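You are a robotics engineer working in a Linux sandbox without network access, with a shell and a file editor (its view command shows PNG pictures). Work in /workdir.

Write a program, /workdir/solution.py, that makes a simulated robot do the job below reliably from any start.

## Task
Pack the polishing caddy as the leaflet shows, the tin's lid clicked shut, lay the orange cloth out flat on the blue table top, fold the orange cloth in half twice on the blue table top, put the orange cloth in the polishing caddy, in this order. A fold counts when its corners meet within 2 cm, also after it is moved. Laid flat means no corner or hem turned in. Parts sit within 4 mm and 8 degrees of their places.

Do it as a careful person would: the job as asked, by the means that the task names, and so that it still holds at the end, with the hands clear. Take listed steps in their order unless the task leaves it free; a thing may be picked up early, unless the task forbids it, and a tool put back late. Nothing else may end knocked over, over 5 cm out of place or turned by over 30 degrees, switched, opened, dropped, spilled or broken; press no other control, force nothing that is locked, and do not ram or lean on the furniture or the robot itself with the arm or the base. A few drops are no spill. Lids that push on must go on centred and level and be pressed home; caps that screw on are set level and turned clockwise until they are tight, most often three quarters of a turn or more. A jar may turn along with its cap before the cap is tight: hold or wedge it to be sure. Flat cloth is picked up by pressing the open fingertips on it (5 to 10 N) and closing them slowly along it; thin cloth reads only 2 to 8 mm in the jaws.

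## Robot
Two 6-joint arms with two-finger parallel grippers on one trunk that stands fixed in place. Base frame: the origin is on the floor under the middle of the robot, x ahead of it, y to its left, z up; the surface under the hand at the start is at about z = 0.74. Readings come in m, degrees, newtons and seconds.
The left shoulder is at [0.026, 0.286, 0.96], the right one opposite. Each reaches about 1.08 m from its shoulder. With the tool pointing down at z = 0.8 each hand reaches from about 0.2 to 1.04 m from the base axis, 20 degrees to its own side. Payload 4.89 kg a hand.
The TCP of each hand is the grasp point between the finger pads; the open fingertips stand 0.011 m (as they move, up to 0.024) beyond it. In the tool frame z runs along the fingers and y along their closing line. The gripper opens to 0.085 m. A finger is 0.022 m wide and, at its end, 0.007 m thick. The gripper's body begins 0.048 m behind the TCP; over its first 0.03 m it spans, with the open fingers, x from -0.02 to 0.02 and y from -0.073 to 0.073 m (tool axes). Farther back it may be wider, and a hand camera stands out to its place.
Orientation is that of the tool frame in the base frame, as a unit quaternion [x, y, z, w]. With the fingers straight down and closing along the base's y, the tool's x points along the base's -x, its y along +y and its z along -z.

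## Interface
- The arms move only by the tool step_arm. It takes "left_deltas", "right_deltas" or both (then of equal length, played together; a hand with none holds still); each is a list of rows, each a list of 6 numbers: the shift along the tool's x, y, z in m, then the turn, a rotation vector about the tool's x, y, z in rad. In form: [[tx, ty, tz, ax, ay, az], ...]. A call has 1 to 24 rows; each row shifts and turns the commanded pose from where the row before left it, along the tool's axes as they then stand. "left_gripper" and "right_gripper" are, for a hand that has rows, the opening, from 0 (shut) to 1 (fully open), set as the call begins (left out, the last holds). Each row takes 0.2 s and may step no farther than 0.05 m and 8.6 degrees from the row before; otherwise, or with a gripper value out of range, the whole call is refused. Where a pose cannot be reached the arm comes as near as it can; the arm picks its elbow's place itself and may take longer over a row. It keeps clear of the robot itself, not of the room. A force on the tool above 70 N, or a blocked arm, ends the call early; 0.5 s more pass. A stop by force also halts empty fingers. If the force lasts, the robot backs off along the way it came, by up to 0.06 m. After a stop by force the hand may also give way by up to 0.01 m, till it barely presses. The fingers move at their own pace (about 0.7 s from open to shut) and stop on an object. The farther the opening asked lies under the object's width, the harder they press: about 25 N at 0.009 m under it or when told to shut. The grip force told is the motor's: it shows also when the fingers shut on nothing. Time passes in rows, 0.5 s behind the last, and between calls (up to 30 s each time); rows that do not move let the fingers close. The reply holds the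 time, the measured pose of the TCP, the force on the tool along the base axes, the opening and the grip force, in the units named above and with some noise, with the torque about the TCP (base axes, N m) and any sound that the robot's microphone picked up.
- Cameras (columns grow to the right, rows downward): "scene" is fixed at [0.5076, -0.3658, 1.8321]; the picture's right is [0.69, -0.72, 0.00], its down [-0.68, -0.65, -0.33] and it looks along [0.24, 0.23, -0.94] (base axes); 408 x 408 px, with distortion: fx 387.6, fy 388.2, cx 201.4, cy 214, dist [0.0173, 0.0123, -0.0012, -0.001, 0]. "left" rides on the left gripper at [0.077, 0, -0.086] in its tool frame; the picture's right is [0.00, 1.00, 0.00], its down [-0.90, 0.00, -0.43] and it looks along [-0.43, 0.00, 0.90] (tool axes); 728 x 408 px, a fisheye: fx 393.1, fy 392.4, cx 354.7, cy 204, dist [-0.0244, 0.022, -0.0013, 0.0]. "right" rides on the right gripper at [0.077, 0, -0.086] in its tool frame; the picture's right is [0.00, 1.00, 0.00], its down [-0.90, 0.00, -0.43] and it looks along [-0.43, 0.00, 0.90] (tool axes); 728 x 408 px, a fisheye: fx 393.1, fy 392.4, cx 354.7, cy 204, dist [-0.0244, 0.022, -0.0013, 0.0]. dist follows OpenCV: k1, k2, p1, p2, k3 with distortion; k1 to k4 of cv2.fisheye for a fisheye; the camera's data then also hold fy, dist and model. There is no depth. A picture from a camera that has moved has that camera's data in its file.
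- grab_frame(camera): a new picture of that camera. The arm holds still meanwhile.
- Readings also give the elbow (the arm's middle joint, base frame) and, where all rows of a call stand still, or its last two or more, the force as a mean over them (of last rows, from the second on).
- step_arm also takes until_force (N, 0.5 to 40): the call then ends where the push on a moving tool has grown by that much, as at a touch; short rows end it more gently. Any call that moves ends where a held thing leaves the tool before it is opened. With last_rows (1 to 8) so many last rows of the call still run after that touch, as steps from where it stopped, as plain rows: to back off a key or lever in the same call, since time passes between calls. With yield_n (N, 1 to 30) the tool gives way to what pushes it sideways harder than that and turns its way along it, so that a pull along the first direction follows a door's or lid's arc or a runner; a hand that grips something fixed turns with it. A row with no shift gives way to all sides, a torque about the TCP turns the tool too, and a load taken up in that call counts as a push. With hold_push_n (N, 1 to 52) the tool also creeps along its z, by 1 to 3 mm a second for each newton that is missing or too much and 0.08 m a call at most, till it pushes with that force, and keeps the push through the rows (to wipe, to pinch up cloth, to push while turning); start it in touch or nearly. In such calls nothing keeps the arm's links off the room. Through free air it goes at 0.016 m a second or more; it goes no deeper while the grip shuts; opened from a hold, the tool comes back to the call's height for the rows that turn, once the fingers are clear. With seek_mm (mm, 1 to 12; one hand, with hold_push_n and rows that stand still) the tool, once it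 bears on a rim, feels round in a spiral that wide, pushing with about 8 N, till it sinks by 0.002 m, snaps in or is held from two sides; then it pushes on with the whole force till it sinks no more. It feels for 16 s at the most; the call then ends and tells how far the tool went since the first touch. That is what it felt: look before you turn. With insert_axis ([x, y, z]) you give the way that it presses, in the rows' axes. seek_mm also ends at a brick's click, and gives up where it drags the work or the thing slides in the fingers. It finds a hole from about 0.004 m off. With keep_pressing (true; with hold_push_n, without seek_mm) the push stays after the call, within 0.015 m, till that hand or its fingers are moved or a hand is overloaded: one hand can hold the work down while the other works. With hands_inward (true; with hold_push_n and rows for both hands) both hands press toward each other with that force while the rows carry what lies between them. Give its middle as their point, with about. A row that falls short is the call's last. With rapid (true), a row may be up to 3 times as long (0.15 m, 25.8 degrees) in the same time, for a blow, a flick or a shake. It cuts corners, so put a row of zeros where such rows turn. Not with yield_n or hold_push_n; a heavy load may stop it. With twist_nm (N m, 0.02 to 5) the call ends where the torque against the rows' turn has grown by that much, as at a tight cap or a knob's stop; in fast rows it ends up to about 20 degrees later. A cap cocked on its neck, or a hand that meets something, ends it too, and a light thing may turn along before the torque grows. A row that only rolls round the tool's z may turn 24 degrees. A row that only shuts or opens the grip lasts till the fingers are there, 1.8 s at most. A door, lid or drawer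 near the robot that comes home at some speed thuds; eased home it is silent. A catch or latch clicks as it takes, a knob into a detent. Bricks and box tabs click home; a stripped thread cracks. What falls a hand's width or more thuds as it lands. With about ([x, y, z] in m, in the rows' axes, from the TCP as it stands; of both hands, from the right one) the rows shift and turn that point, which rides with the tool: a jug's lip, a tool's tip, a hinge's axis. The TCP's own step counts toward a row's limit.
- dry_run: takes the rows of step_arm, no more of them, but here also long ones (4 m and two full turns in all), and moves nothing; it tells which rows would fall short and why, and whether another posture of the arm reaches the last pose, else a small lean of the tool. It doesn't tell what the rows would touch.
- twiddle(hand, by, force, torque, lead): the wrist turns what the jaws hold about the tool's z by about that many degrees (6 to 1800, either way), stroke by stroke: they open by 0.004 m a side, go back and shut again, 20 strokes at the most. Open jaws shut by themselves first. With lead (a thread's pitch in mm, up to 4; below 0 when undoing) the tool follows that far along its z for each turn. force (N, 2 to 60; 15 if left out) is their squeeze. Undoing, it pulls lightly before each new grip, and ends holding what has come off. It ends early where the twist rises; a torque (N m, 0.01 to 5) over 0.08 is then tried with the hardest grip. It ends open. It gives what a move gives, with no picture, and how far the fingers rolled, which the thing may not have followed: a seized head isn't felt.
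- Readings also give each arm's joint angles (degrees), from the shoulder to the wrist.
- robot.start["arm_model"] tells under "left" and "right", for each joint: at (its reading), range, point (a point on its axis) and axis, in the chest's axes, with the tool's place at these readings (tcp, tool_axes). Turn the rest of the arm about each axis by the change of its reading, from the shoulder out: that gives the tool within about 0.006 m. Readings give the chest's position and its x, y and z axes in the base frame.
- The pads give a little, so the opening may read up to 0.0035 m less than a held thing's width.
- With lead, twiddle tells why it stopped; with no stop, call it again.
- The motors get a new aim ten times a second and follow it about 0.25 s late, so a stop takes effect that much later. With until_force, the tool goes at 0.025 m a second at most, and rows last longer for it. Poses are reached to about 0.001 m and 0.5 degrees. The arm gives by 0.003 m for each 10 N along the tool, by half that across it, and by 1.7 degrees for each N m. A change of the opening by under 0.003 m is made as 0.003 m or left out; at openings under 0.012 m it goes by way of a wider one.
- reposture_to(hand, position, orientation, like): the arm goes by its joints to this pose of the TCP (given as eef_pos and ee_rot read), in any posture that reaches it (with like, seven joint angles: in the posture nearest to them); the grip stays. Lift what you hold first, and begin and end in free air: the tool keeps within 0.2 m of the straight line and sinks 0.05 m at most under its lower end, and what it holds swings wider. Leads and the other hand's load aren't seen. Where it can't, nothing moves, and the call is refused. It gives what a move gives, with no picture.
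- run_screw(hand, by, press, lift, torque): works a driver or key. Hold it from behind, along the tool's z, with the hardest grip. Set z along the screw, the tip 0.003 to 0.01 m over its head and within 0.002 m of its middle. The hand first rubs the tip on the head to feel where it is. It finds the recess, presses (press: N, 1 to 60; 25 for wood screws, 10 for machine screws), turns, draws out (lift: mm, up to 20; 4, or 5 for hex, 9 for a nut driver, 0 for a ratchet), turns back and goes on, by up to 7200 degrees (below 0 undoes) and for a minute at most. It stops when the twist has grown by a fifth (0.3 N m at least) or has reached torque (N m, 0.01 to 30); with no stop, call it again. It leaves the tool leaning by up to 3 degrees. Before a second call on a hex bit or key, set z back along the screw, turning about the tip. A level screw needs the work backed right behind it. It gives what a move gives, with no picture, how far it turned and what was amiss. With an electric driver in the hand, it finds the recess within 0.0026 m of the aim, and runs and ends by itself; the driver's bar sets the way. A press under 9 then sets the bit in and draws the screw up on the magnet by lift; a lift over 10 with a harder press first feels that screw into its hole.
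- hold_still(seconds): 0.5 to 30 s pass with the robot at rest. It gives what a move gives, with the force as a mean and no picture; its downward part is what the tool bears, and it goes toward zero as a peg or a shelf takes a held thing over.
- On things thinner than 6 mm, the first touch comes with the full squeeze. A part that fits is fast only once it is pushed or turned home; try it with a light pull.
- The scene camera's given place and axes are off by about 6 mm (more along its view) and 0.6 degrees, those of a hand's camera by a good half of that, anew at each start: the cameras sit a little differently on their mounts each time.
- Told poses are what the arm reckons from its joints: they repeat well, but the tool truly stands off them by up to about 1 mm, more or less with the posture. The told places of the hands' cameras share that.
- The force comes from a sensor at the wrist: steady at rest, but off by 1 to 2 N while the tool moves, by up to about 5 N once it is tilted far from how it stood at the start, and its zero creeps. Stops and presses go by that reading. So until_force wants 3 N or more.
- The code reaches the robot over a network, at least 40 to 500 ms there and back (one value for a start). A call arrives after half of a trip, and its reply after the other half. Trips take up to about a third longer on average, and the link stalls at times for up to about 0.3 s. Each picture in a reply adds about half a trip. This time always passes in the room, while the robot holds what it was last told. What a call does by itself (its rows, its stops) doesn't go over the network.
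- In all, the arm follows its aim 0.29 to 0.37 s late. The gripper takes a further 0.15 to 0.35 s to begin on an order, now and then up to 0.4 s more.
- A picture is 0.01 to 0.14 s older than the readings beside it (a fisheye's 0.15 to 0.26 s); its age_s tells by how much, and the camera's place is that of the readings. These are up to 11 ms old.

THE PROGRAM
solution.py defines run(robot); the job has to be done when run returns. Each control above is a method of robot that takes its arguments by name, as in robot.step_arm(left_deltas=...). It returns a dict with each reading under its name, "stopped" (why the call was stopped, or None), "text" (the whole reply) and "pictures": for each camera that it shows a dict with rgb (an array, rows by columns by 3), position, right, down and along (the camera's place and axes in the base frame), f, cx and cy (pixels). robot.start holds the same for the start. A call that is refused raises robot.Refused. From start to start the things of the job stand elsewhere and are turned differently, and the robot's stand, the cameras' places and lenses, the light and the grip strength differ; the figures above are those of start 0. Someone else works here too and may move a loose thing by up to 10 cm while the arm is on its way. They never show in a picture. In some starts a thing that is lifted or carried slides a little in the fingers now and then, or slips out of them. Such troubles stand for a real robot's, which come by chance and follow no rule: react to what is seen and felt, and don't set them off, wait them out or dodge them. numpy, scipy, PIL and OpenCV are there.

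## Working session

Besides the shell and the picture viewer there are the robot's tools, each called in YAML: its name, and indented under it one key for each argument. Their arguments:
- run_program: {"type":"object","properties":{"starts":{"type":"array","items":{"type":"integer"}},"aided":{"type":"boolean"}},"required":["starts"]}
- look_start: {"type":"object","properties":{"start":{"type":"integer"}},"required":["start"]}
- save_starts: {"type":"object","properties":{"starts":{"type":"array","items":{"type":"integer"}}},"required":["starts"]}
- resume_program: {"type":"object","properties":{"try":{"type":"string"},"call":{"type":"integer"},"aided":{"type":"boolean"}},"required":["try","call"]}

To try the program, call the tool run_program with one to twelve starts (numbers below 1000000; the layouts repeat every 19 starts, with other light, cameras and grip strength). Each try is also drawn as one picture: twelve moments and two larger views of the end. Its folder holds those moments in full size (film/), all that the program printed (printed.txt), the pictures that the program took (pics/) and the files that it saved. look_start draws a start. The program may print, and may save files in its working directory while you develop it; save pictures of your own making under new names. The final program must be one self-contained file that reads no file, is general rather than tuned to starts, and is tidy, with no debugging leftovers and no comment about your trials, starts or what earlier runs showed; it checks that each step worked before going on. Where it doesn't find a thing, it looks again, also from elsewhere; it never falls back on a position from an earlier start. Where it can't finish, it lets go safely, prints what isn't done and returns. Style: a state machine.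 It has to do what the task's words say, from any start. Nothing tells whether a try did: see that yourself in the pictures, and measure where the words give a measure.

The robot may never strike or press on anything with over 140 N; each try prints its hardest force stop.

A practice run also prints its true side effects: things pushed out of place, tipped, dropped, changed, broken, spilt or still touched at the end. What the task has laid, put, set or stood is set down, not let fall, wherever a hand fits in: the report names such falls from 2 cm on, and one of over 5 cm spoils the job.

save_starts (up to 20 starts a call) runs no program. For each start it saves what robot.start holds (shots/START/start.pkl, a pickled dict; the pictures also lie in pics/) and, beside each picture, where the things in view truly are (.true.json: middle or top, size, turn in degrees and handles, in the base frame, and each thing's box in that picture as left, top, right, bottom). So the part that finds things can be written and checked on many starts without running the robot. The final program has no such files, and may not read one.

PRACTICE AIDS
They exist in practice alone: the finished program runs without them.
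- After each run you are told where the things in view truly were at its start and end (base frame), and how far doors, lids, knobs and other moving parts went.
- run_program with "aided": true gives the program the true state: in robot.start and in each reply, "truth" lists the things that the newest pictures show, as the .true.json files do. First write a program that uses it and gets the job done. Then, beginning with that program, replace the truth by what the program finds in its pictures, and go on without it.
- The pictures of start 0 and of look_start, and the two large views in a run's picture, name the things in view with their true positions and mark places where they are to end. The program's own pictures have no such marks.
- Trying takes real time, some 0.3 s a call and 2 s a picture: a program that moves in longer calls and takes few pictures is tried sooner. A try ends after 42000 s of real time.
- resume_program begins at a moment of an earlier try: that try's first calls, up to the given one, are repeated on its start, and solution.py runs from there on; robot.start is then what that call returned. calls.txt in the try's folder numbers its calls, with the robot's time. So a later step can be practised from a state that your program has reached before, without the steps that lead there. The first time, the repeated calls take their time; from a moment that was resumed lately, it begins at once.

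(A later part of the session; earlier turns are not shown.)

run_program:
  starts: [16,35,54,73,92,111,130,149,168,187,206,225]
  aided: true

```text
start 16: the program ran to its end; ended at 124 s after 51 calls; force stops 0; side effects: none; picture: runs/007_start16/film.png
truly, at the start (base frame, m): polishing caddy middle [0.789, -0.351, 0.755], turned 21.0 degrees; wax tin middle [0.74, 0.288, 0.757], turned -71.0 degrees; polish bottle middle [0.84, 0.263, 0.788], turned -67.0 degrees; tire shine bottle middle [0.956, 0.225, 0.783], turned 150.0 degrees; glass cleaner bottle middle [0.62, 0.373, 0.778], turned 99.0 degrees; wax tin lid middle [0.595, 0.231, 0.746], turned -145.0 degrees; orange cloth middle [0.658, 0.021, 0.743], its own corners [[0.52, 0.133, 0.741], [0.546, -0.173, 0.747], [0.639, 0.113, 0.742], [0.827, 0.153, 0.741]], 64% lying open; blue table top top [0.86, -0.02, 0.74], turned -90.0 degrees; polishing caddy top [0.801, -0.383, 0.744], turned 21.0 degrees
truly, at the end (base frame, m): polishing caddy middle [0.777, -0.451, 0.755], turned 21.0 degrees; wax tin middle [0.74, 0.288, 0.757], turned -71.0 degrees; polish bottle middle [0.84, 0.263, 0.788], turned -67.0 degrees; tire shine bottle middle [0.956, 0.225, 0.783], turned 150.0 degrees; glass cleaner bottle middle [0.62, 0.373, 0.778], turned 99.0 degrees; wax tin lid middle [0.595, 0.231, 0.746], turned -145.0 degrees; orange cloth middle [0.867, -0.231, 0.755], its own corners [[0.867, -0.287, 0.756], [0.815, -0.337, 0.761], [0.767, -0.229, 0.752], [0.74, -0.181, 0.741]], 33% lying open; blue table top top [0.86, -0.02, 0.74], turned -90.0 degrees; polishing caddy top [0.789, -0.482, 0.744], turned 21.0 degrees; caddy leaflet middle [1.102, -0.24, 0.873], turned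 -102.0 degrees

start 35: the program ran to its end; ended at 123 s after 51 calls; force stops 0; side effects: none; picture: runs/007_start35/film.png
truly, at the start (base frame, m): polishing caddy middle [0.789, -0.351, 0.755], turned 21.0 degrees; wax tin middle [0.74, 0.288, 0.757], turned -71.0 degrees; polish bottle middle [0.84, 0.263, 0.788], turned -67.0 degrees; tire shine bottle middle [0.956, 0.225, 0.783], turned 150.0 degrees; glass cleaner bottle middle [0.62, 0.373, 0.778], turned 99.0 degrees; wax tin lid middle [0.595, 0.231, 0.746], turned -145.0 degrees; orange cloth middle [0.658, 0.021, 0.743], its own corners [[0.52, 0.133, 0.741], [0.546, -0.173, 0.747], [0.639, 0.113, 0.742], [0.827, 0.153, 0.741]], 64% lying open; blue table top top [0.86, -0.02, 0.74], turned -90.0 degrees; polishing caddy top [0.801, -0.383, 0.744], turned 21.0 degrees
truly, at the end (base frame, m): polishing caddy middle [0.789, -0.351, 0.755], turned 21.0 degrees; wax tin middle [0.74, 0.288, 0.757], turned -71.0 degrees; polish bottle middle [0.84, 0.263, 0.788], turned -67.0 degrees; tire shine bottle middle [0.956, 0.225, 0.783], turned 150.0 degrees; glass cleaner bottle middle [0.62, 0.373, 0.778], turned 99.0 degrees; wax tin lid middle [0.595, 0.231, 0.746], turned -145.0 degrees; orange cloth middle [0.863, -0.275, 0.759], its own corners [[0.83, -0.203, 0.772], [0.846, -0.2, 0.769], [0.929, -0.172, 0.747], [0.861, -0.198, 0.741]], 29% lying open; blue table top top [0.86, -0.02, 0.74], turned -90.0 degrees; polishing caddy top [0.801, -0.383, 0.744], turned 21.0 degrees; caddy leaflet middle [1.102, -0.24, 0.873], turned -102.0 degrees

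start 54: the program ran to its end; ended at 117 s after 51 calls; force stops 0; side effects: none; picture: runs/007_start54/film.png
truly, at the start (base frame, m): polishing caddy middle [0.788, -0.352, 0.755], turned 21.0 degrees; wax tin middle [0.74, 0.288, 0.757], turned -71.0 degrees; polish bottle middle [0.84, 0.262, 0.788], turned -67.0 degrees; tire shine bottle middle [0.957, 0.225, 0.783], turned 150.0 degrees; glass cleaner bottle middle [0.621, 0.373, 0.778], turned 99.0 degrees; wax tin lid middle [0.595, 0.231, 0.746], turned -145.0 degrees; orange cloth middle [0.658, 0.02, 0.743], its own corners [[0.52, 0.133, 0.741], [0.546, -0.174, 0.747], [0.639, 0.113, 0.742], [0.828, 0.153, 0.741]], 64% lying open; blue table top top [0.86, -0.02, 0.74], turned -90.0 degrees; polishing caddy top [0.801, -0.383, 0.744], turned 21.0 degrees
truly, at the end (base frame, m): polishing caddy middle [0.787, -0.349, 0.755], turned 22.0 degrees; wax tin middle [0.74, 0.288, 0.757], turned -71.0 degrees; polish bottle middle [0.84, 0.262, 0.788], turned -67.0 degrees; tire shine bottle middle [0.957, 0.225, 0.783], turned 150.0 degrees; glass cleaner bottle middle [0.621, 0.373, 0.778], turned 99.0 degrees; wax tin lid middle [0.595, 0.231, 0.746], turned -145.0 degrees; orange cloth middle [0.863, -0.179, 0.761], its own corners [[0.801, -0.062, 0.752], [0.788, -0.104, 0.754], [0.852, -0.316, 0.752], [0.861, -0.15, 0.744]], 26% lying open; blue table top top [0.86, -0.02, 0.74], turned -90.0 degrees; polishing caddy top [0.8, -0.38, 0.744], turned 22.0 degrees; caddy leaflet middle [1.102, -0.241, 0.873], turned -102.0 degrees

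start 73: the program ran to its end; ended at 101 s after 51 calls; force stops 0; side effects: none; picture: runs/007_start73/film.png
truly, at the start (base frame, m): polishing caddy middle [0.788, -0.352, 0.755], turned 21.0 degrees; wax tin middle [0.74, 0.288, 0.757], turned -71.0 degrees; polish bottle middle [0.84, 0.262, 0.788], turned -67.0 degrees; tire shine bottle middle [0.957, 0.225, 0.783], turned 150.0 degrees; glass cleaner bottle middle [0.621, 0.373, 0.778], turned 99.0 degrees; wax tin lid middle [0.595, 0.231, 0.746], turned -145.0 degrees; orange cloth middle [0.658, 0.02, 0.743], its own corners [[0.52, 0.133, 0.741], [0.546, -0.174, 0.747], [0.639, 0.113, 0.742], [0.828, 0.153, 0.741]], 64% lying open; blue table top top [0.86, -0.02, 0.74], turned -90.0 degrees; polishing caddy top [0.801, -0.383, 0.744], turned 21.0 degrees
truly, at the end (base frame, m): polishing caddy middle [0.788, -0.352, 0.755], turned 21.0 degrees; wax tin middle [0.74, 0.288, 0.757], turned -71.0 degrees; polish bottle middle [0.84, 0.262, 0.788], turned -67.0 degrees; tire shine bottle middle [0.957, 0.225, 0.783], turned 150.0 degrees; glass cleaner bottle middle [0.621, 0.373, 0.778], turned 99.0 degrees; wax tin lid middle [0.595, 0.231, 0.746], turned -145.0 degrees; orange cloth middle [0.872, -0.278, 0.764], its own corners [[0.82, -0.187, 0.777], [0.911, -0.276, 0.774], [0.867, -0.181, 0.741], [0.904, -0.233, 0.741]], 27% lying open; blue table top top [0.86, -0.02, 0.74], turned -90.0 degrees; polishing caddy top [0.801, -0.383, 0.744], turned 21.0 degrees; caddy leaflet middle [1.102, -0.241, 0.873], turned -102.0 degrees

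start 92: the program ran to its end; ended at 119 s after 51 calls; force stops 0; side effects: none; picture: runs/007_start92/film.png
truly, at the start (base frame, m): polishing caddy middle [0.789, -0.351, 0.755], turned 21.0 degrees; wax tin middle [0.74, 0.288, 0.757], turned -71.0 degrees; polish bottle middle [0.84, 0.263, 0.788], turned -67.0 degrees; tire shine bottle middle [0.956, 0.225, 0.783], turned 150.0 degrees; glass cleaner bottle middle [0.62, 0.373, 0.778], turned 99.0 degrees; wax tin lid middle [0.595, 0.231, 0.746], turned -145.0 degrees; orange cloth middle [0.658, 0.021, 0.743], its own corners [[0.52, 0.133, 0.741], [0.546, -0.173, 0.747], [0.639, 0.113, 0.742], [0.827, 0.153, 0.741]], 64% lying open; blue table top top [0.86, -0.02, 0.74], turned -90.0 degrees; polishing caddy top [0.801, -0.383, 0.744], turned 21.0 degrees
truly, at the end (base frame, m): polishing caddy middle [0.787, -0.351, 0.755], turned 21.0 degrees; wax tin middle [0.74, 0.288, 0.757], turned -71.0 degrees; polish bottle middle [0.84, 0.263, 0.788], turned -67.0 degrees; tire shine bottle middle [0.956, 0.225, 0.783], turned 150.0 degrees; glass cleaner bottle middle [0.62, 0.373, 0.778], turned 99.0 degrees; wax tin lid middle [0.595, 0.231, 0.746], turned -145.0 degrees; orange cloth middle [0.863, -0.214, 0.757], its own corners [[0.812, -0.33, 0.745], [0.811, -0.28, 0.745], [0.76, -0.195, 0.761], [0.762, -0.201, 0.758]], 32% lying open; blue table top top [0.86, -0.02, 0.74], turned -90.0 degrees; polishing caddy top [0.799, -0.383, 0.744], turned 21.0 degrees; caddy leaflet middle [1.102, -0.24, 0.873], turned -102.0 degrees

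start 111: the program ran to its end; ended at 107 s after 51 calls; force stops 0; side effects: none; picture: runs/007_start111/film.png
truly, at the start (base frame, m): polishing caddy middle [0.789, -0.351, 0.755], turned 21.0 degrees; wax tin middle [0.74, 0.288, 0.757], turned -71.0 degrees; polish bottle middle [0.84, 0.263, 0.788], turned -67.0 degrees; tire shine bottle middle [0.956, 0.225, 0.783], turned 150.0 degrees; glass cleaner bottle middle [0.62, 0.373, 0.778], turned 99.0 degrees; wax tin lid middle [0.595, 0.231, 0.746], turned -145.0 degrees; orange cloth middle [0.658, 0.021, 0.743], its own corners [[0.52, 0.133, 0.741], [0.546, -0.173, 0.747], [0.639, 0.113, 0.742], [0.827, 0.153, 0.741]], 64% lying open; blue table top top [0.86, -0.02, 0.74], turned -90.0 degrees; polishing caddy top [0.801, -0.383, 0.744], turned 21.0 degrees
truly, at the end (base frame, m): polishing caddy middle [0.789, -0.351, 0.755], turned 21.0 degrees; wax tin middle [0.74, 0.288, 0.757], turned -71.0 degrees; polish bottle middle [0.84, 0.263, 0.788], turned -67.0 degrees; tire shine bottle middle [0.956, 0.225, 0.783], turned 150.0 degrees; glass cleaner bottle middle [0.62, 0.373, 0.778], turned 99.0 degrees; wax tin lid middle [0.595, 0.231, 0.746], turned -145.0 degrees; orange cloth middle [0.86, -0.285, 0.76], its own corners [[0.845, -0.222, 0.798], [0.869, -0.226, 0.778], [0.923, -0.185, 0.748], [0.881, -0.182, 0.741]], 27% lying open; blue table top top [0.86, -0.02, 0.74], turned -90.0 degrees; polishing caddy top [0.801, -0.383, 0.744], turned 21.0 degrees; caddy leaflet middle [1.102, -0.24, 0.873], turned -102.0 degrees

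start 130: the program ran to its end; ended at 124 s after 51 calls; force stops 0; side effects: none; picture: runs/007_start130/film.png
truly, at the start (base frame, m): polishing caddy middle [0.788, -0.352, 0.755], turned 21.0 degrees; wax tin middle [0.74, 0.288, 0.757], turned -71.0 degrees; polish bottle middle [0.84, 0.262, 0.788], turned -67.0 degrees; tire shine bottle middle [0.957, 0.225, 0.783], turned 150.0 degrees; glass cleaner bottle middle [0.621, 0.373, 0.778], turned 99.0 degrees; wax tin lid middle [0.595, 0.231, 0.746], turned -145.0 degrees; orange cloth middle [0.658, 0.02, 0.743], its own corners [[0.52, 0.133, 0.741], [0.546, -0.174, 0.747], [0.639, 0.113, 0.742], [0.828, 0.153, 0.741]], 64% lying open; blue table top top [0.86, -0.02, 0.74], turned -90.0 degrees; polishing caddy top [0.801, -0.383, 0.744], turned 21.0 degrees
truly, at the end (base frame, m): polishing caddy middle [0.788, -0.352, 0.755], turned 21.0 degrees; wax tin middle [0.74, 0.288, 0.757], turned -71.0 degrees; polish bottle middle [0.84, 0.262, 0.788], turned -67.0 degrees; tire shine bottle middle [0.957, 0.225, 0.783], turned 150.0 degrees; glass cleaner bottle middle [0.621, 0.373, 0.778], turned 99.0 degrees; wax tin lid middle [0.595, 0.231, 0.746], turned -145.0 degrees; orange cloth middle [0.884, -0.27, 0.764], its own corners [[0.981, -0.355, 0.752], [0.802, -0.337, 0.745], [0.814, -0.344, 0.746], [0.829, -0.311, 0.745]], 26% lying open; blue table top top [0.86, -0.02, 0.74], turned -90.0 degrees; polishing caddy top [0.801, -0.383, 0.744], turned 21.0 degrees; caddy leaflet middle [1.102, -0.241, 0.873], turned -102.0 degrees

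start 149: the program ran to its end; ended at 103 s after 51 calls; force stops 0; side effects: none; picture: runs/007_start149/film.png
truly, at the start (base frame, m): polishing caddy middle [0.788, -0.352, 0.755], turned 21.0 degrees; wax tin middle [0.74, 0.288, 0.757], turned -71.0 degrees; polish bottle middle [0.84, 0.262, 0.788], turned -67.0 degrees; tire shine bottle middle [0.957, 0.225, 0.783], turned 150.0 degrees; glass cleaner bottle middle [0.621, 0.373, 0.778], turned 99.0 degrees; wax tin lid middle [0.595, 0.231, 0.746], turned -145.0 degrees; orange cloth middle [0.658, 0.02, 0.743], its own corners [[0.52, 0.133, 0.741], [0.546, -0.174, 0.747], [0.639, 0.113, 0.742], [0.828, 0.153, 0.741]], 64% lying open; blue table top top [0.86, -0.02, 0.74], turned -90.0 degrees; polishing caddy top [0.801, -0.383, 0.744], turned 21.0 degrees
truly, at the end (base frame, m): polishing caddy middle [0.788, -0.352, 0.755], turned 21.0 degrees; wax tin middle [0.74, 0.288, 0.757], turned -71.0 degrees; polish bottle middle [0.84, 0.262, 0.788], turned -67.0 degrees; tire shine bottle middle [0.957, 0.225, 0.783], turned 150.0 degrees; glass cleaner bottle middle [0.621, 0.373, 0.778], turned 99.0 degrees; wax tin lid middle [0.595, 0.231, 0.746], turned -145.0 degrees; orange cloth middle [0.898, -0.277, 0.763], its own corners [[0.84, -0.199, 0.761], [0.959, -0.248, 0.755], [0.886, -0.182, 0.755], [0.872, -0.187, 0.741]], 28% lying open; blue table top top [0.86, -0.02, 0.74], turned -90.0 degrees; polishing caddy top [0.801, -0.383, 0.744], turned 21.0 degrees; caddy leaflet middle [1.102, -0.241, 0.873], turned -102.0 degrees

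start 168: the program ran to its end; ended at 124 s after 51 calls; force stops 0; side effects: none; picture: runs/007_start168/film.png
truly, at the start (base frame, m): polishing caddy middle [0.788, -0.352, 0.755], turned 21.0 degrees; wax tin middle [0.74, 0.288, 0.757], turned -71.0 degrees; polish bottle middle [0.84, 0.262, 0.788], turned -67.0 degrees; tire shine bottle middle [0.957, 0.225, 0.783], turned 150.0 degrees; glass cleaner bottle middle [0.621, 0.373, 0.778], turned 99.0 degrees; wax tin lid middle [0.595, 0.231, 0.746], turned -145.0 degrees; orange cloth middle [0.658, 0.02, 0.743], its own corners [[0.52, 0.133, 0.741], [0.546, -0.174, 0.747], [0.639, 0.113, 0.742], [0.828, 0.153, 0.741]], 64% lying open; blue table top top [0.86, -0.02, 0.74], turned -90.0 degrees; polishing caddy top [0.801, -0.383, 0.744], turned 21.0 degrees
truly, at the end (base frame, m): polishing caddy middle [0.788, -0.35, 0.755], turned 21.0 degrees; wax tin middle [0.74, 0.288, 0.757], turned -71.0 degrees; polish bottle middle [0.84, 0.262, 0.788], turned -67.0 degrees; tire shine bottle middle [0.957, 0.225, 0.783], turned 150.0 degrees; glass cleaner bottle middle [0.621, 0.373, 0.778], turned 99.0 degrees; wax tin lid middle [0.595, 0.231, 0.746], turned -145.0 degrees; orange cloth middle [0.853, -0.201, 0.755], its own corners [[0.816, -0.343, 0.745], [0.833, -0.329, 0.747], [0.744, -0.194, 0.752], [0.729, -0.073, 0.741]], 42% lying open; blue table top top [0.86, -0.02, 0.74], turned -90.0 degrees; polishing caddy top [0.8, -0.382, 0.744], turned 21.0 degrees; caddy leaflet middle [1.102, -0.241, 0.873], turned -102.0 degrees

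start 187: the program ran to its end; ended at 113 s after 51 calls; force stops 0; side effects: none; picture: runs/007_start187/film.png
truly, at the start (base frame, m): polishing caddy middle [0.788, -0.352, 0.755], turned 21.0 degrees; wax tin middle [0.74, 0.288, 0.757], turned -71.0 degrees; polish bottle middle [0.84, 0.262, 0.788], turned -67.0 degrees; tire shine bottle middle [0.957, 0.225, 0.783], turned 150.0 degrees; glass cleaner bottle middle [0.621, 0.373, 0.778], turned 99.0 degrees; wax tin lid middle [0.595, 0.231, 0.746], turned -145.0 degrees; orange cloth middle [0.658, 0.02, 0.743], its own corners [[0.52, 0.133, 0.741], [0.546, -0.174, 0.747], [0.639, 0.113, 0.742], [0.828, 0.153, 0.741]], 64% lying open; blue table top top [0.86, -0.02, 0.74], turned -90.0 degrees; polishing caddy top [0.801, -0.383, 0.744], turned 21.0 degrees
truly, at the end (base frame, m): polishing caddy middle [0.788, -0.352, 0.755], turned 21.0 degrees; wax tin middle [0.74, 0.288, 0.757], turned -71.0 degrees; polish bottle middle [0.84, 0.262, 0.788], turned -67.0 degrees; tire shine bottle middle [0.957, 0.225, 0.783], turned 150.0 degrees; glass cleaner bottle middle [0.621, 0.373, 0.778], turned 99.0 degrees; wax tin lid middle [0.595, 0.231, 0.746], turned -145.0 degrees; orange cloth middle [0.873, -0.275, 0.763], its own corners [[0.851, -0.168, 0.748], [0.88, -0.251, 0.783], [0.894, -0.184, 0.742], [0.878, -0.18, 0.741]], 28% lying open; blue table top top [0.86, -0.02, 0.74], turned -90.0 degrees; polishing caddy top [0.801, -0.383, 0.744], turned 21.0 degrees; caddy leaflet middle [1.102, -0.241, 0.873], turned -102.0 degrees

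start 206: the program ran to its end; ended at 127 s after 51 calls; force stops 0; side effects: none; picture: runs/007_start206/film.png
truly, at the start (base frame, m): polishing caddy middle [0.789, -0.351, 0.755], turned 21.0 degrees; wax tin middle [0.74, 0.288, 0.757], turned -71.0 degrees; polish bottle middle [0.84, 0.263, 0.788], turned -67.0 degrees; tire shine bottle middle [0.956, 0.225, 0.783], turned 150.0 degrees; glass cleaner bottle middle [0.62, 0.373, 0.778], turned 99.0 degrees; wax tin lid middle [0.595, 0.231, 0.746], turned -145.0 degrees; orange cloth middle [0.658, 0.021, 0.743], its own corners [[0.52, 0.133, 0.741], [0.546, -0.173, 0.747], [0.639, 0.113, 0.742], [0.827, 0.153, 0.741]], 64% lying open; blue table top top [0.86, -0.02, 0.74], turned -90.0 degrees; polishing caddy top [0.801, -0.383, 0.744], turned 21.0 degrees
truly, at the end (base frame, m): polishing caddy middle [0.789, -0.351, 0.755], turned 21.0 degrees; wax tin middle [0.74, 0.288, 0.757], turned -71.0 degrees; polish bottle middle [0.84, 0.263, 0.788], turned -67.0 degrees; tire shine bottle middle [0.956, 0.225, 0.783], turned 150.0 degrees; glass cleaner bottle middle [0.62, 0.373, 0.778], turned 99.0 degrees; wax tin lid middle [0.595, 0.231, 0.746], turned -145.0 degrees; orange cloth middle [0.878, -0.257, 0.763], its own corners [[0.972, -0.356, 0.741], [0.811, -0.329, 0.745], [0.823, -0.34, 0.746], [0.826, -0.33, 0.745]], 24% lying open; blue table top top [0.86, -0.02, 0.74], turned -90.0 degrees; polishing caddy top [0.801, -0.383, 0.744], turned 21.0 degrees; caddy leaflet middle [1.102, -0.24, 0.873], turned -102.0 degrees

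start 225: the program ran to its end; ended at 103 s after 51 calls; force stops 0; side effects: none; picture: runs/007_start225/film.png
truly, at the start (base frame, m): polishing caddy middle [0.788, -0.352, 0.755], turned 21.0 degrees; wax tin middle [0.74, 0.288, 0.757], turned -71.0 degrees; polish bottle middle [0.84, 0.262, 0.788], turned -67.0 degrees; tire shine bottle middle [0.957, 0.225, 0.783], turned 150.0 degrees; glass cleaner bottle middle [0.621, 0.373, 0.778], turned 99.0 degrees; wax tin lid middle [0.595, 0.231, 0.746], turned -145.0 degrees; orange cloth middle [0.658, 0.02, 0.743], its own corners [[0.52, 0.133, 0.741], [0.546, -0.174, 0.747], [0.639, 0.113, 0.742], [0.828, 0.153, 0.741]], 64% lying open; blue table top top [0.86, -0.02, 0.74], turned -90.0 degrees; polishing caddy top [0.801, -0.383, 0.744], turned 21.0 degrees
truly, at the end (base frame, m): polishing caddy middle [0.788, -0.352, 0.755], turned 21.0 degrees; wax tin middle [0.74, 0.288, 0.757], turned -71.0 degrees; polish bottle middle [0.84, 0.262, 0.788], turned -67.0 degrees; tire shine bottle middle [0.957, 0.225, 0.783], turned 150.0 degrees; glass cleaner bottle middle [0.621, 0.373, 0.778], turned 99.0 degrees; wax tin lid middle [0.595, 0.231, 0.746], turned -145.0 degrees; orange cloth middle [0.879, -0.272, 0.761], its own corners [[0.765, -0.192, 0.755], [0.897, -0.255, 0.766], [0.878, -0.176, 0.752], [0.894, -0.204, 0.741]], 31% lying open; blue table top top [0.86, -0.02, 0.74], turned -90.0 degrees; polishing caddy top [0.801, -0.383, 0.744], turned 21.0 degrees; caddy leaflet middle [1.102, -0.241, 0.873], turned -102.0 degrees
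```

```bash
cd /workdir; R=$(ls runs | tail -1 | cut -c1-3); for s in 16 35 54 73 92 111 130 149 168 187 206 225; do f=runs/${R}_start$s/log.txt; head -1 $f; grep -E '^(hang t|over. t|up3 t|in t)' $f | sed -E 's/^(\w+) t [0-9.]+ (.) .* w ([0-9.]+) gf ([0-9.]+).*/\1 \2 \3/' | tr '\n' ';';  grep -E '^(flat|fold1|fold2|end) own' $f | sed -E 's/ own .*open/ /' | tr '\n' ';'; echo; grep -E '^(gap|STOP|OFF)' $f | cut -c1-170; done
```

```text
0 (0, 0.045, 'open')
hang l 0.0024;hang r 0.0024;over1 l 0.0024;over1 r 0.0024;over2 l 0.0048;up3 r 0.002;in r 0.002;flat  1.0 top 0.751 {};fold1  0.51 top 0.764 {};fold2  0.26 top 0.771 {};end  0.33 top 0.812 {};
gap1 [0.016, 0.005, 0.021] [0.01, -0.001, 0.023]
OFF right [0.4054, -0.1759, 0.8925] [0.3659, -0.1696, 0.8963] ["right hand out of reach, approached as far as the arm can: row 4 (row 4: the arm would meet the robot's bo
OFF right [0.538, -0.1063, 0.8778] [0.5074, -0.1194, 0.8848] []
gap2 [0.032, 0.012, -0.023] [0.0, 0.003, 0.005] [0.0, -0.017, 0.026] [0.032, -0.008, -0.002]
OFF right [0.6387, -0.0116, 0.92] [0.62, -0.04, 0.93] []
OFF right [0.5888, 0.1565, 0.7623] [0.596, 0.1338, 0.769] []
OFF right [0.5907, 0.1551, 0.7681] [0.596, 0.1332, 0.7652] []
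OFF right [0.5906, 0.1551, 0.768] [0.596, 0.1332, 0.7652] []
OFF right [0.5999, 0.0972, 0.9654] [0.5958, 0.0715, 0.9665] []
OFF right [0.9285, -0.2484, 0.9693] [0.8972, -0.3461, 0.9685] ['right hand out of reach, approached as far as the arm can: row 20 (row 20: joint 3 at its end (1 is at the
OFF right [0.8003, -0.3001, 0.7856] [0.7689, -0.3953, 0.779] []
OFF right [0.8124, -0.296, 0.7894] [0.7821, -0.3903, 0.7842] []
OFF right [0.7752, -0.3089, 0.8669] [0.7447, -0.4046, 0.8642] []
OFF right [0.802, -0.2862, 0.9021] [0.771, -0.383, 0.9] []
gap3 [-0.052, -0.05, 0.005] [0.027, -0.048, 0.011] [0.127, -0.106, 0.015] [0.048, -0.108, 0.009]
1 (0, 0.045, 'spine')
hang l 0.0023;hang r 0.0023;over1 l 0.0023;over1 r 0.0023;over2 l 0.0065;up3 r 0.0036;in r 0.0036;flat  0.99 top 0.751 {};fold1  0.51 top 0.764 {};fold2  0.25 top 0.773 {};end  0.29 top 0.795 {};
gap1 [0.018, 0.004, 0.021] [0.01, -0.002, 0.023]
OFF right [0.4053, -0.1757, 0.8924] [0.3659, -0.1696, 0.8963] ["right hand out of reach, approached as far as the arm can: row 4 (row 4: the arm would meet the robot's bo
OFF right [0.538, -0.1056, 0.8772] [0.5074, -0.1194, 0.8848] []
gap2 [0.012, 0.015, -0.029] [-0.002, 0.001, 0.003] [0.008, -0.002, 0.032] [0.022, 0.012, 0.0]
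OFF right [0.6386, -0.0105, 0.9202] [0.62, -0.04, 0.93] []
OFF right [0.6155, 0.0635, 0.7636] [0.6079, 0.0405, 0.7679] []
OFF right [0.6151, 0.0641, 0.768] [0.6077, 0.0409, 0.7613] []
OFF right [0.6151, 0.0652, 0.768] [0.6077, 0.0409, 0.7613] []
OFF right [0.6065, 0.1287, 0.9658] [0.6069, 0.1026, 0.9665] []
OFF right [0.9251, -0.2371, 0.97] [0.8972, -0.3461, 0.9685] ['right hand out of reach, approached as far as the arm can: row 21 (row 21: joint 3 at its end (1 is at the s
OFF right [0.8149, -0.3179, 0.7838] [0.7726, -0.3939, 0.779] []
OFF right [0.8264, -0.3093, 0.7886] [0.7858, -0.3888, 0.7842] []
OFF right [0.7943, -0.3314, 0.8695] [0.7485, -0.4032, 0.8642] []
OFF right [0.8109, -0.3049, 0.9045] [0.771, -0.383, 0.9] []
gap3 [0.016, 0.003, -0.003] [0.068, 0.026, 0.006] [-0.031, -0.005, 0.031] [-0.083, -0.028, 0.022]
2 (0, 0.07, 'open')
hang l 0.0024;hang r 0.0024;over1 l 0.0024;over1 r 0.0024;over2 l 0.0024;up3 r 0.0016;in r 0.0016;flat  0.99 top 0.751 {};fold1  0.52 top 0.765 {};fold2  0.34 top 0.776 {};end  0.26 top 0.799 {};
gap1 [0.019, 0.004, 0.022] [0.009, -0.001, 0.024]
OFF right [0.4058, -0.176, 0.8909] [0.3659, -0.1696, 0.8963] ["right hand out of reach, approached as far as the arm can: row 3 (row 3: the arm would meet the robot's bod
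OFF left [0.605, 0.018, 0.9441] [0.62, 0.01, 0.95] ["right hand out of reach, approached as far as the arm can: row 3 (row 3: the arm would meet the robot's body; short b
OFF left [0.5834, -0.13, 0.7635] [0.598, -0.1383, 0.7695] []
OFF left [0.5844, -0.131, 0.7661] [0.598, -0.138, 0.7617] []
OFF left [0.5844, -0.131, 0.7661] [0.598, -0.138, 0.7617] []
OFF left [0.5841, 0.1267, 0.7798] [0.599, 0.118, 0.7805] []
OFF left [0.5836, 0.1123, 0.7797] [0.599, 0.103, 0.7805] []
OFF left [0.5833, 0.152, 0.8598] [0.599, 0.143, 0.8605] []
OFF left [0.5449, 0.1196, 0.9296] [0.56, 0.11, 0.93] []
OFF right [0.5381, -0.1051, 0.8766] [0.5074, -0.1194, 0.8848] []
gap2 [0.085, 0.168, -0.009] [0.0, 0.001, 0.011] [-0.051, -0.179, 0.012] [0.034, -0.012, -0.008]
OFF right [0.6379, -0.0097, 0.9184] [0.62, -0.04, 0.93] []
OFF left [0.3935, 0.2936, 0.9387] [0.4087, 0.2842, 0.9401] []
OFF right [0.5733, 0.1588, 0.7606] [0.5828, 0.137, 0.769] []
OFF right [0.5746, 0.1583, 0.7658] [0.5828, 0.1363, 0.7632] []
OFF right [0.5746, 0.1583, 0.7658] [0.5828, 0.1363, 0.7632] []
OFF right [0.5842, 0.1, 0.9649] [0.5828, 0.0745, 0.9665] []
OFF right [0.9254, -0.2381, 0.97] [0.8972, -0.3461, 0.9685] ['right hand out of reach, approached as far as the arm can: row 21 (row 21: joint 3 at its end (1 is at the s
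OFF right [0.7958, -0.2906, 0.7846] [0.7689, -0.3953, 0.779] []
OFF right [0.8083, -0.2842, 0.7873] [0.7821, -0.3903, 0.7842] []
OFF right [0.7708, -0.297, 0.8678] [0.7447, -0.4046, 0.8642] []
OFF right [0.7981, -0.2752, 0.9038] [0.771, -0.383, 0.9] []
gap3 [-0.013, -0.042, 0.002] [-0.009, -0.166, 0.008] [-0.06, 0.088, 0.008] [-0.064, 0.212, 0.002]
3 (0, 0.07, 'spine')
hang l 0.0024;hang r 0.0024;over1 l 0.0024;over1 r 0.0024;over2 l 0.0024;up3 r 0.0031;in r 0.0031;flat  1.0 top 0.751 {};fold1  0.52 top 0.763 {};fold2  0.33 top 0.778 {};end  0.27 top 0.807 {};
gap1 [0.018, 0.005, 0.022] [0.009, -0.001, 0.022]
OFF right [0.404, -0.1755, 0.8934] [0.3659, -0.1696, 0.8963] ["right hand out of reach, approached as far as the arm can: row 4 (row 4: the arm would meet the robot's bod
OFF right [0.5368, -0.1057, 0.8782] [0.5074, -0.1194, 0.8848] []
gap2 [0.083, 0.188, -0.004] [0.008, -0.001, 0.02] [-0.034, -0.188, 0.01] [0.041, 0.001, -0.014]
OFF right [0.6374, -0.0101, 0.9209] [0.62, -0.04, 0.93] []
OFF right [0.6166, 0.0481, 0.762] [0.6095, 0.0246, 0.7679] []
OFF right [0.617, 0.0492, 0.7684] [0.6093, 0.0249, 0.7628] []
OFF right [0.6171, 0.0493, 0.7684] [0.6093, 0.0249, 0.7628] []
OFF right [0.6099, 0.1136, 0.9667] [0.6095, 0.0866, 0.9665] []
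OFF right [0.9239, -0.2391, 0.9716] [0.8972, -0.3461, 0.9685] ['right hand out of reach, approached as far as the arm can: row 20 (row 20: joint 3 at its end (1 is at the
OFF right [0.8137, -0.3194, 0.7842] [0.7726, -0.3939, 0.779] []
OFF right [0.8249, -0.3116, 0.7895] [0.7858, -0.3888, 0.7842] []
OFF right [0.7932, -0.333, 0.8703] [0.7485, -0.4032, 0.8642] []
OFF right [0.8104, -0.3077, 0.9052] [0.771, -0.383, 0.9] []
gap3 [0.091, -0.089, -0.003] [-0.037, 0.052, 0.0] [-0.084, 0.046, 0.036] [0.044, -0.095, 0.033]
4 (30, 0.045, 'open')
hang l 0.0024;hang r 0.0024;over1 l 0.0024;over1 r 0.0024;over2 l 0.004;up3 r 0.0028;in r 0.0028;flat  1.0 top 0.751 {};fold1  0.51 top 0.765 {};fold2  0.26 top 0.777 {};end  0.32 top 0.79 {};
gap1 [0.027, 0.005, 0.024] [0.016, 0.0, 0.023]
OFF right [0.4068, -0.176, 0.8908] [0.3659, -0.1696, 0.8963] ["right hand out of reach, approached as far as the arm can: row 3 (row 3: the arm would meet the robot's bod
OFF left [0.6046, 0.0178, 0.9441] [0.62, 0.01, 0.95] ["right hand out of reach, approached as far as the arm can: row 3 (row 3: the arm would meet the robot's body; short
OFF left [0.5572, -0.128, 0.7646] [0.573, -0.1365, 0.7695] []
OFF left [0.5579, -0.1281, 0.7675] [0.573, -0.1362, 0.7624] []
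OFF left [0.558, -0.1281, 0.7675] [0.573, -0.1362, 0.7624] []
OFF left [0.5525, 0.1406, 0.7773] [0.5677, 0.1321, 0.7772] []
OFF left [0.553, 0.1276, 0.7848] [0.5676, 0.1192, 0.7847] []
OFF left [0.5525, 0.1675, 0.8653] [0.5677, 0.1592, 0.8647] []
OFF left [0.5451, 0.1185, 0.9304] [0.56, 0.11, 0.93] []
OFF right [0.5384, -0.1052, 0.8762] [0.5074, -0.1194, 0.8848] []
gap2 [0.014, 0.018, -0.013] [0.0, 0.003, 0.002] [0.001, -0.005, 0.021] [0.015, 0.01, 0.006]
OFF right [0.6389, -0.0101, 0.9188] [0.62, -0.04, 0.93] []
OFF left [0.3947, 0.2927, 0.9401] [0.4087, 0.2842, 0.9401] []
OFF right [0.5758, 0.1684, 0.7626] [0.586, 0.1468, 0.769] []
OFF right [0.5774, 0.1684, 0.7692] [0.586, 0.1463, 0.7652] []
OFF right [0.5774, 0.1684, 0.7692] [0.586, 0.1463, 0.7652] []
OFF right [0.5873, 0.1099, 0.9661] [0.5858, 0.0845, 0.9665] []
OFF right [0.9248, -0.2367, 0.9706] [0.8972, -0.3461, 0.9685] ['right hand out of reach, approached as far as the arm can: row 21 (row 21: joint 3 at its end (1 is at the
OFF right [0.7978, -0.2852, 0.7957] [0.7689, -0.3953, 0.779] []
OFF right [0.8078, -0.2829, 0.7896] [0.7821, -0.3903, 0.7842] []
OFF right [0.7701, -0.2934, 0.8685] [0.7447, -0.4046, 0.8642] []
OFF right [0.7968, -0.2725, 0.9043] [0.771, -0.383, 0.9] []
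gap3 [-0.001, 0.05, 0.0] [-0.002, 0.006, 0.003] [0.05, -0.129, -0.013] [0.051, -0.085, -0.016]
5 (30, 0.045, 'spine')
hang l 0.0023;hang r 0.0023;over1 l 0.0023;over1 r 0.0023;over2 l 0.0048;up3 r 0.0044;in r 0.0044;flat  1.0 top 0.751 {};fold1  0.51 top 0.764 {};fold2  0.26 top 0.777 {};end  0.27 top 0.8 {};
gap1 [0.023, 0.005, 0.023] [0.01, 0.0, 0.022]
OFF right [0.4059, -0.1757, 0.892] [0.3659, -0.1696, 0.8963] ["right hand out of reach, approached as far as the arm can: row 3 (row 3: the arm would meet the robot's bod
OFF left [0.6057, 0.0172, 0.9436] [0.62, 0.01, 0.95] ["right hand out of reach, approached as far as the arm can: row 3 (row 3: the arm would meet the robot's body; short
OFF left [0.5573, -0.1279, 0.7641] [0.5721, -0.1358, 0.7695] []
OFF left [0.5583, -0.1282, 0.7665] [0.5721, -0.1354, 0.7622] []
OFF left [0.5583, -0.1282, 0.7665] [0.5721, -0.1354, 0.7622] []
OFF left [0.5545, 0.1406, 0.7766] [0.5685, 0.1329, 0.7772] []
OFF left [0.5541, 0.1273, 0.7844] [0.5684, 0.1199, 0.7847] []
OFF left [0.5539, 0.167, 0.8649] [0.5687, 0.1599, 0.8647] []
OFF left [0.5459, 0.1178, 0.93] [0.56, 0.11, 0.93] []
OFF right [0.5378, -0.1049, 0.8772] [0.5074, -0.1194, 0.8848] []
gap2 [0.008, 0.026, -0.014] [0.001, 0.002, 0.001] [-0.001, -0.012, 0.02] [0.006, 0.012, 0.005]
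OFF right [0.6375, -0.0086, 0.9197] [0.62, -0.04, 0.93] []
OFF left [0.3945, 0.2918, 0.9403] [0.4087, 0.2842, 0.9401] []
OFF right [0.603, 0.0692, 0.762] [0.5987, 0.046, 0.7679] []
OFF right [0.603, 0.0703, 0.7679] [0.5986, 0.0464, 0.7624] []
OFF right [0.6031, 0.0704, 0.7679] [0.5986, 0.0464, 0.7624] []
OFF right [0.5965, 0.1352, 0.9672] [0.5991, 0.1081, 0.9665] []
OFF right [0.924, -0.2336, 0.9729] [0.8972, -0.3461, 0.9685] ['right hand out of reach, approached as far as the arm can: row 21 (row 21: joint 3 at its end (1 is at the 
OFF right [0.8145, -0.3155, 0.7848] [0.7726, -0.3939, 0.779] []
OFF right [0.8263, -0.3067, 0.79] [0.7858, -0.3888, 0.7842] []
OFF right [0.7932, -0.3288, 0.8706] [0.7485, -0.4032, 0.8642] []
OFF right [0.8103, -0.3026, 0.9055] [0.771, -0.383, 0.9] []
gap3 [0.024, -0.004, -0.02] [0.042, -0.003, 0.007] [-0.036, -0.04, 0.057] [-0.054, -0.041, 0.03]
6 (30, 0.07, 'open')
hang l 0.0024;hang r 0.0024;over1 l 0.0024;over1 r 0.0024;over2 l 0.002;up3 r 0.0032;in r 0.0032;flat  1.0 top 0.752 {};fold1  0.5 top 0.764 {};fold2  0.33 top 0.773 {};end  0.26 top 0.802 {};
gap1 [0.023, 0.004, 0.023] [0.012, -0.001, 0.023]
OFF right [0.4044, -0.1748, 0.8932] [0.3659, -0.1696, 0.8963] ["right hand out of reach, approached as far as the arm can: row 4 (row 4: the arm would meet the robot's bo
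OFF right [0.537, -0.1051, 0.8782] [0.5074, -0.1194, 0.8848] []
gap2 [0.062, 0.181, -0.007] [0.004, 0.001, 0.011] [-0.041, -0.183, 0.011] [0.017, -0.003, -0.007]
OFF right [0.6375, -0.0107, 0.92] [0.62, -0.04, 0.93] []
OFF right [0.5804, 0.1549, 0.7614] [0.5882, 0.1327, 0.769] []
OFF right [0.5826, 0.1538, 0.7676] [0.5882, 0.1321, 0.7641] []
OFF right [0.5826, 0.1538, 0.7676] [0.5882, 0.1321, 0.7641] []
OFF right [0.5917, 0.0955, 0.9662] [0.5878, 0.0703, 0.9665] []
OFF right [0.9274, -0.2476, 0.9699] [0.8972, -0.3461, 0.9685] ['right hand out of reach, approached as far as the arm can: row 20 (row 20: joint 3 at its end (1 is at the
OFF right [0.7986, -0.3001, 0.7829] [0.7689, -0.3953, 0.779] []
OFF right [0.8112, -0.2951, 0.7872] [0.7821, -0.3903, 0.7842] []
OFF right [0.7738, -0.3078, 0.8676] [0.7447, -0.4046, 0.8642] []
OFF right [0.801, -0.286, 0.9035] [0.771, -0.383, 0.9] []
gap3 [-0.179, 0.018, -0.007] [-0.015, -0.033, 0.001] [0.152, -0.044, 0.007] [-0.012, 0.007, -0.001]
7 (30, 0.07, 'spine')
hang l 0.0023;hang r 0.0023;over1 l 0.0023;over1 r 0.0023;over2 l 0.0023;up3 r 0.002;in r 0.002;flat  1.0 top 0.752 {};fold1  0.5 top 0.764 {};fold2  0.32 top 0.77 {};end  0.28 top 0.806 {};
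gap1 [0.021, 0.005, 0.022] [0.015, -0.001, 0.023]
OFF right [0.4038, -0.1749, 0.8932] [0.3659, -0.1696, 0.8963] ["right hand out of reach, approached as far as the arm can: row 4 (row 4: the arm would meet the robot's bo
OFF right [0.5365, -0.1044, 0.8782] [0.5074, -0.1194, 0.8848] []
gap2 [0.08, 0.144, -0.004] [0.006, 0.001, 0.015] [-0.056, -0.147, 0.009] [0.018, -0.004, -0.01]
OFF right [0.6375, -0.0094, 0.9207] [0.62, -0.04, 0.93] []
OFF right [0.6065, 0.0518, 0.762] [0.5995, 0.0287, 0.7679] []
OFF right [0.6058, 0.0525, 0.7672] [0.5994, 0.029, 0.7628] []
OFF right [0.6061, 0.0525, 0.7669] [0.5994, 0.029, 0.7628] []
OFF right [0.5987, 0.1172, 0.9658] [0.5994, 0.0907, 0.9665] []
OFF right [0.9255, -0.241, 0.9691] [0.8972, -0.3461, 0.9685] ['right hand out of reach, approached as far as the arm can: row 21 (row 21: joint 3 at its end (1 is at the 
OFF right [0.8145, -0.3205, 0.7831] [0.7726, -0.3939, 0.779] []
OFF right [0.826, -0.3119, 0.7882] [0.7858, -0.3888, 0.7842] []
OFF right [0.7936, -0.3337, 0.8688] [0.7485, -0.4032, 0.8642] []
OFF right [0.811, -0.3079, 0.9038] [0.771, -0.383, 0.9] []
gap3 [0.119, -0.049, -0.006] [0.014, 0.005, 0.014] [-0.032, -0.012, 0.02] [0.073, -0.066, 0.0]
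8 (55, 0.045, 'open')
hang l 0.0025;hang r 0.0025;over1 l 0.0025;over1 r 0.0025;over2 l 0.004;up3 r 0.0015;in r 0.0015;flat  0.99 top 0.75 {};fold1  0.51 top 0.762 {};fold2  0.27 top 0.776 {};end  0.42 top 0.79 {};
gap1 [0.023, 0.004, 0.021] [0.014, -0.002, 0.02]
OFF right [0.4071, -0.1757, 0.8909] [0.3659, -0.1696, 0.8963] ["right hand out of reach, approached as far as the arm can: row 3 (row 3: the arm would meet the robot's bo
OFF left [0.6051, 0.0168, 0.9429] [0.62, 0.01, 0.95] ["right hand out of reach, approached as far as the arm can: row 3 (row 3: the arm would meet the robot's body; short
OFF left [0.5591, -0.1337, 0.7636] [0.5739, -0.14, 0.7695] []
OFF left [0.5596, -0.1338, 0.7664] [0.5739, -0.1398, 0.7629] []
OFF left [0.5596, -0.1338, 0.7664] [0.5739, -0.1398, 0.7629] []
OFF left [0.551, 0.1432, 0.7691] [0.5667, 0.1373, 0.7701] []
OFF left [0.5519, 0.1349, 0.7811] [0.5666, 0.1287, 0.7823] []
OFF left [0.5507, 0.1749, 0.8606] [0.5663, 0.1687, 0.8623] []
OFF left [0.5445, 0.1162, 0.9289] [0.56, 0.11, 0.93] []
OFF right [0.539, -0.1053, 0.8767] [0.5074, -0.1194, 0.8848] []
gap2 [0.016, 0.016, -0.012] [0.004, 0.001, 0.002] [-0.001, -0.012, 0.02] [0.011, 0.003, 0.006]
OFF right [0.6392, -0.0094, 0.9191] [0.62, -0.04, 0.93] []
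OFF left [0.3931, 0.2906, 0.9385] [0.4087, 0.2842, 0.9401] []
OFF right [0.5776, 0.1576, 0.7614] [0.5856, 0.1363, 0.769] []
OFF right [0.5791, 0.1574, 0.7681] [0.5856, 0.1356, 0.7644] []
OFF right [0.5791, 0.1574, 0.7681] [0.5856, 0.1356, 0.7644] []
OFF right [0.589, 0.0998, 0.966] [0.586, 0.0738, 0.9665] []
OFF right [0.9242, -0.237, 0.972] [0.8972, -0.3461, 0.9685] ['right hand out of reach, approached as far as the arm can: row 20 (row 20: joint 3 at its end (1 is at the s
OFF right [0.7942, -0.288, 0.7849] [0.7689, -0.3953, 0.779] []
OFF right [0.807, -0.2821, 0.7897] [0.7821, -0.3903, 0.7842] []
OFF right [0.7693, -0.2939, 0.8696] [0.7447, -0.4046, 0.8642] []
OFF right [0.7967, -0.2725, 0.9055] [0.771, -0.383, 0.9] []
gap3 [0.017, 0.014, 0.002] [0.015, -0.121, 0.011] [0.087, -0.27, 0.004] [0.089, -0.135, -0.005]
9 (55, 0.045, 'spine')
hang l 0.0024;hang r 0.0024;over1 l 0.0024;over1 r 0.0024;over2 l 0.0024;up3 r 0.0035;in r 0.0035;flat  0.99 top 0.752 {};fold1  0.51 top 0.762 {};fold2  0.37 top 0.774 {};end  0.28 top 0.8 {};
gap1 [0.017, 0.003, 0.021] [0.011, 0.001, 0.019]
OFF right [0.4047, -0.1757, 0.8925] [0.3659, -0.1696, 0.8963] ["right hand out of reach, approached as far as the arm can: row 4 (row 4: the arm would meet the robot's bo
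OFF right [0.5379, -0.106, 0.8778] [0.5074, -0.1194, 0.8848] []
gap2 [0.094, 0.216, -0.001] [0.01, 0.003, 0.017] [-0.048, -0.22, 0.008] [0.036, -0.007, -0.01]
OFF right [0.6386, -0.0108, 0.9196] [0.62, -0.04, 0.93] []
OFF right [0.6072, 0.0508, 0.7621] [0.5992, 0.0289, 0.7679] []
OFF right [0.6072, 0.0522, 0.7673] [0.5991, 0.0293, 0.7626] []
OFF right [0.6072, 0.052, 0.7674] [0.5991, 0.0293, 0.7626] []
OFF right [0.6004, 0.1163, 0.9666] [0.5989, 0.0909, 0.9665] []
OFF right [0.9256, -0.2414, 0.9706] [0.8972, -0.3461, 0.9685] ['right hand out of reach, approached as far as the arm can: row 21 (row 21: joint 3 at its end (1 is at the
OFF right [0.8141, -0.3214, 0.7834] [0.7726, -0.3939, 0.779] []
OFF right [0.8264, -0.3133, 0.7882] [0.7858, -0.3888, 0.7842] []
OFF right [0.7935, -0.3352, 0.8695] [0.7485, -0.4032, 0.8642] []
OFF right [0.8113, -0.3087, 0.9044] [0.771, -0.383, 0.9] []
gap3 [0.029, -0.083, 0.035] [0.016, -0.004, 0.001] [-0.027, 0.012, 0.007] [-0.014, -0.067, 0.041]
10 (55, 0.07, 'open')
hang l 0.0024;hang r 0.0024;over1 l 0.0024;over1 r 0.0024;over2 l 0.0021;up3 r 0.0028;in r 0.0024;flat  1.0 top 0.751 {};fold1  0.51 top 0.761 {};fold2  0.32 top 0.765 {};end  0.24 top 0.802 {};
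gap1 [0.018, 0.003, 0.02] [0.011, -0.001, 0.019]
OFF right [0.4051, -0.1752, 0.8913] [0.3659, -0.1696, 0.8963] ["right hand out of reach, approached as far as the arm can: row 4 (row 4: the arm would meet the robot's bo
OFF right [0.5379, -0.1054, 0.8767] [0.5074, -0.1194, 0.8848] []
gap2 [0.073, 0.098, -0.003] [0.002, 0.001, 0.006] [-0.054, -0.095, 0.006] [0.017, 0.002, -0.003]
OFF right [0.638, -0.0106, 0.9184] [0.62, -0.04, 0.93] []
OFF right [0.5755, 0.1499, 0.7611] [0.5827, 0.1281, 0.769] []
OFF right [0.5782, 0.149, 0.7687] [0.5827, 0.1275, 0.764] []
OFF right [0.5782, 0.149, 0.7687] [0.5827, 0.1275, 0.764] []
OFF right [0.5878, 0.0905, 0.9654] [0.5829, 0.0657, 0.9665] []
OFF right [0.9262, -0.2443, 0.9685] [0.8972, -0.3461, 0.9685] ['right hand out of reach, approached as far as the arm can: row 20 (row 20: joint 3 at its end (1 is at the
OFF right [0.796, -0.2956, 0.7825] [0.7689, -0.3953, 0.779] []
OFF right [0.8083, -0.2905, 0.7866] [0.7821, -0.3903, 0.7842] []
OFF right [0.7714, -0.3033, 0.8669] [0.7447, -0.4046, 0.8642] []
OFF right [0.7984, -0.2803, 0.9029] [0.771, -0.383, 0.9] []
gap3 [-0.161, 0.027, 0.004] [-0.003, -0.01, 0.001] [0.146, -0.026, -0.004] [-0.012, 0.011, -0.001]
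11 (55, 0.07, 'spine')
hang l 0.0024;hang r 0.0024;over1 l 0.0024;over1 r 0.0024;over2 l 0.002;up3 r 0.0036;in r 0.0036;flat  1.0 top 0.752 {};fold1  0.51 top 0.762 {};fold2  0.35 top 0.771 {};end  0.31 top 0.798 {};
gap1 [0.019, 0.004, 0.021] [0.009, 0.001, 0.017]
OFF right [0.4048, -0.1763, 0.8926] [0.3659, -0.1696, 0.8963] ["right hand out of reach, approached as far as the arm can: row 4 (row 4: the arm would meet the robot's bo
OFF right [0.5374, -0.1056, 0.8776] [0.5074, -0.1194, 0.8848] []
gap2 [0.076, 0.17, -0.008] [0.006, 0.002, 0.012] [-0.055, -0.171, 0.011] [0.015, -0.003, -0.009]
OFF right [0.6382, -0.0113, 0.9195] [0.62, -0.04, 0.93] []
OFF right [0.6073, 0.0495, 0.7624] [0.5995, 0.0283, 0.7679] []
OFF right [0.607, 0.0503, 0.7676] [0.5994, 0.0286, 0.7637] []
OFF right [0.6067, 0.0506, 0.7674] [0.5994, 0.0286, 0.7637] []
OFF right [0.6012, 0.1158, 0.9662] [0.5998, 0.0903, 0.9665] []
OFF right [0.9255, -0.2412, 0.9709] [0.8972, -0.3461, 0.9685] ['right hand out of reach, approached as far as the arm can: row 21 (row 21: joint 3 at its end (1 is at the
OFF right [0.814, -0.3218, 0.7835] [0.7726, -0.3939, 0.779] []
OFF right [0.8255, -0.3133, 0.7888] [0.7858, -0.3888, 0.7842] []
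OFF right [0.7934, -0.3348, 0.8697] [0.7485, -0.4032, 0.8642] []
OFF right [0.8107, -0.3089, 0.9047] [0.771, -0.383, 0.9] []
gap3 [0.132, -0.063, 0.011] [-0.016, 0.028, 0.011] [-0.129, 0.012, 0.014] [0.019, -0.079, 0.014]
```

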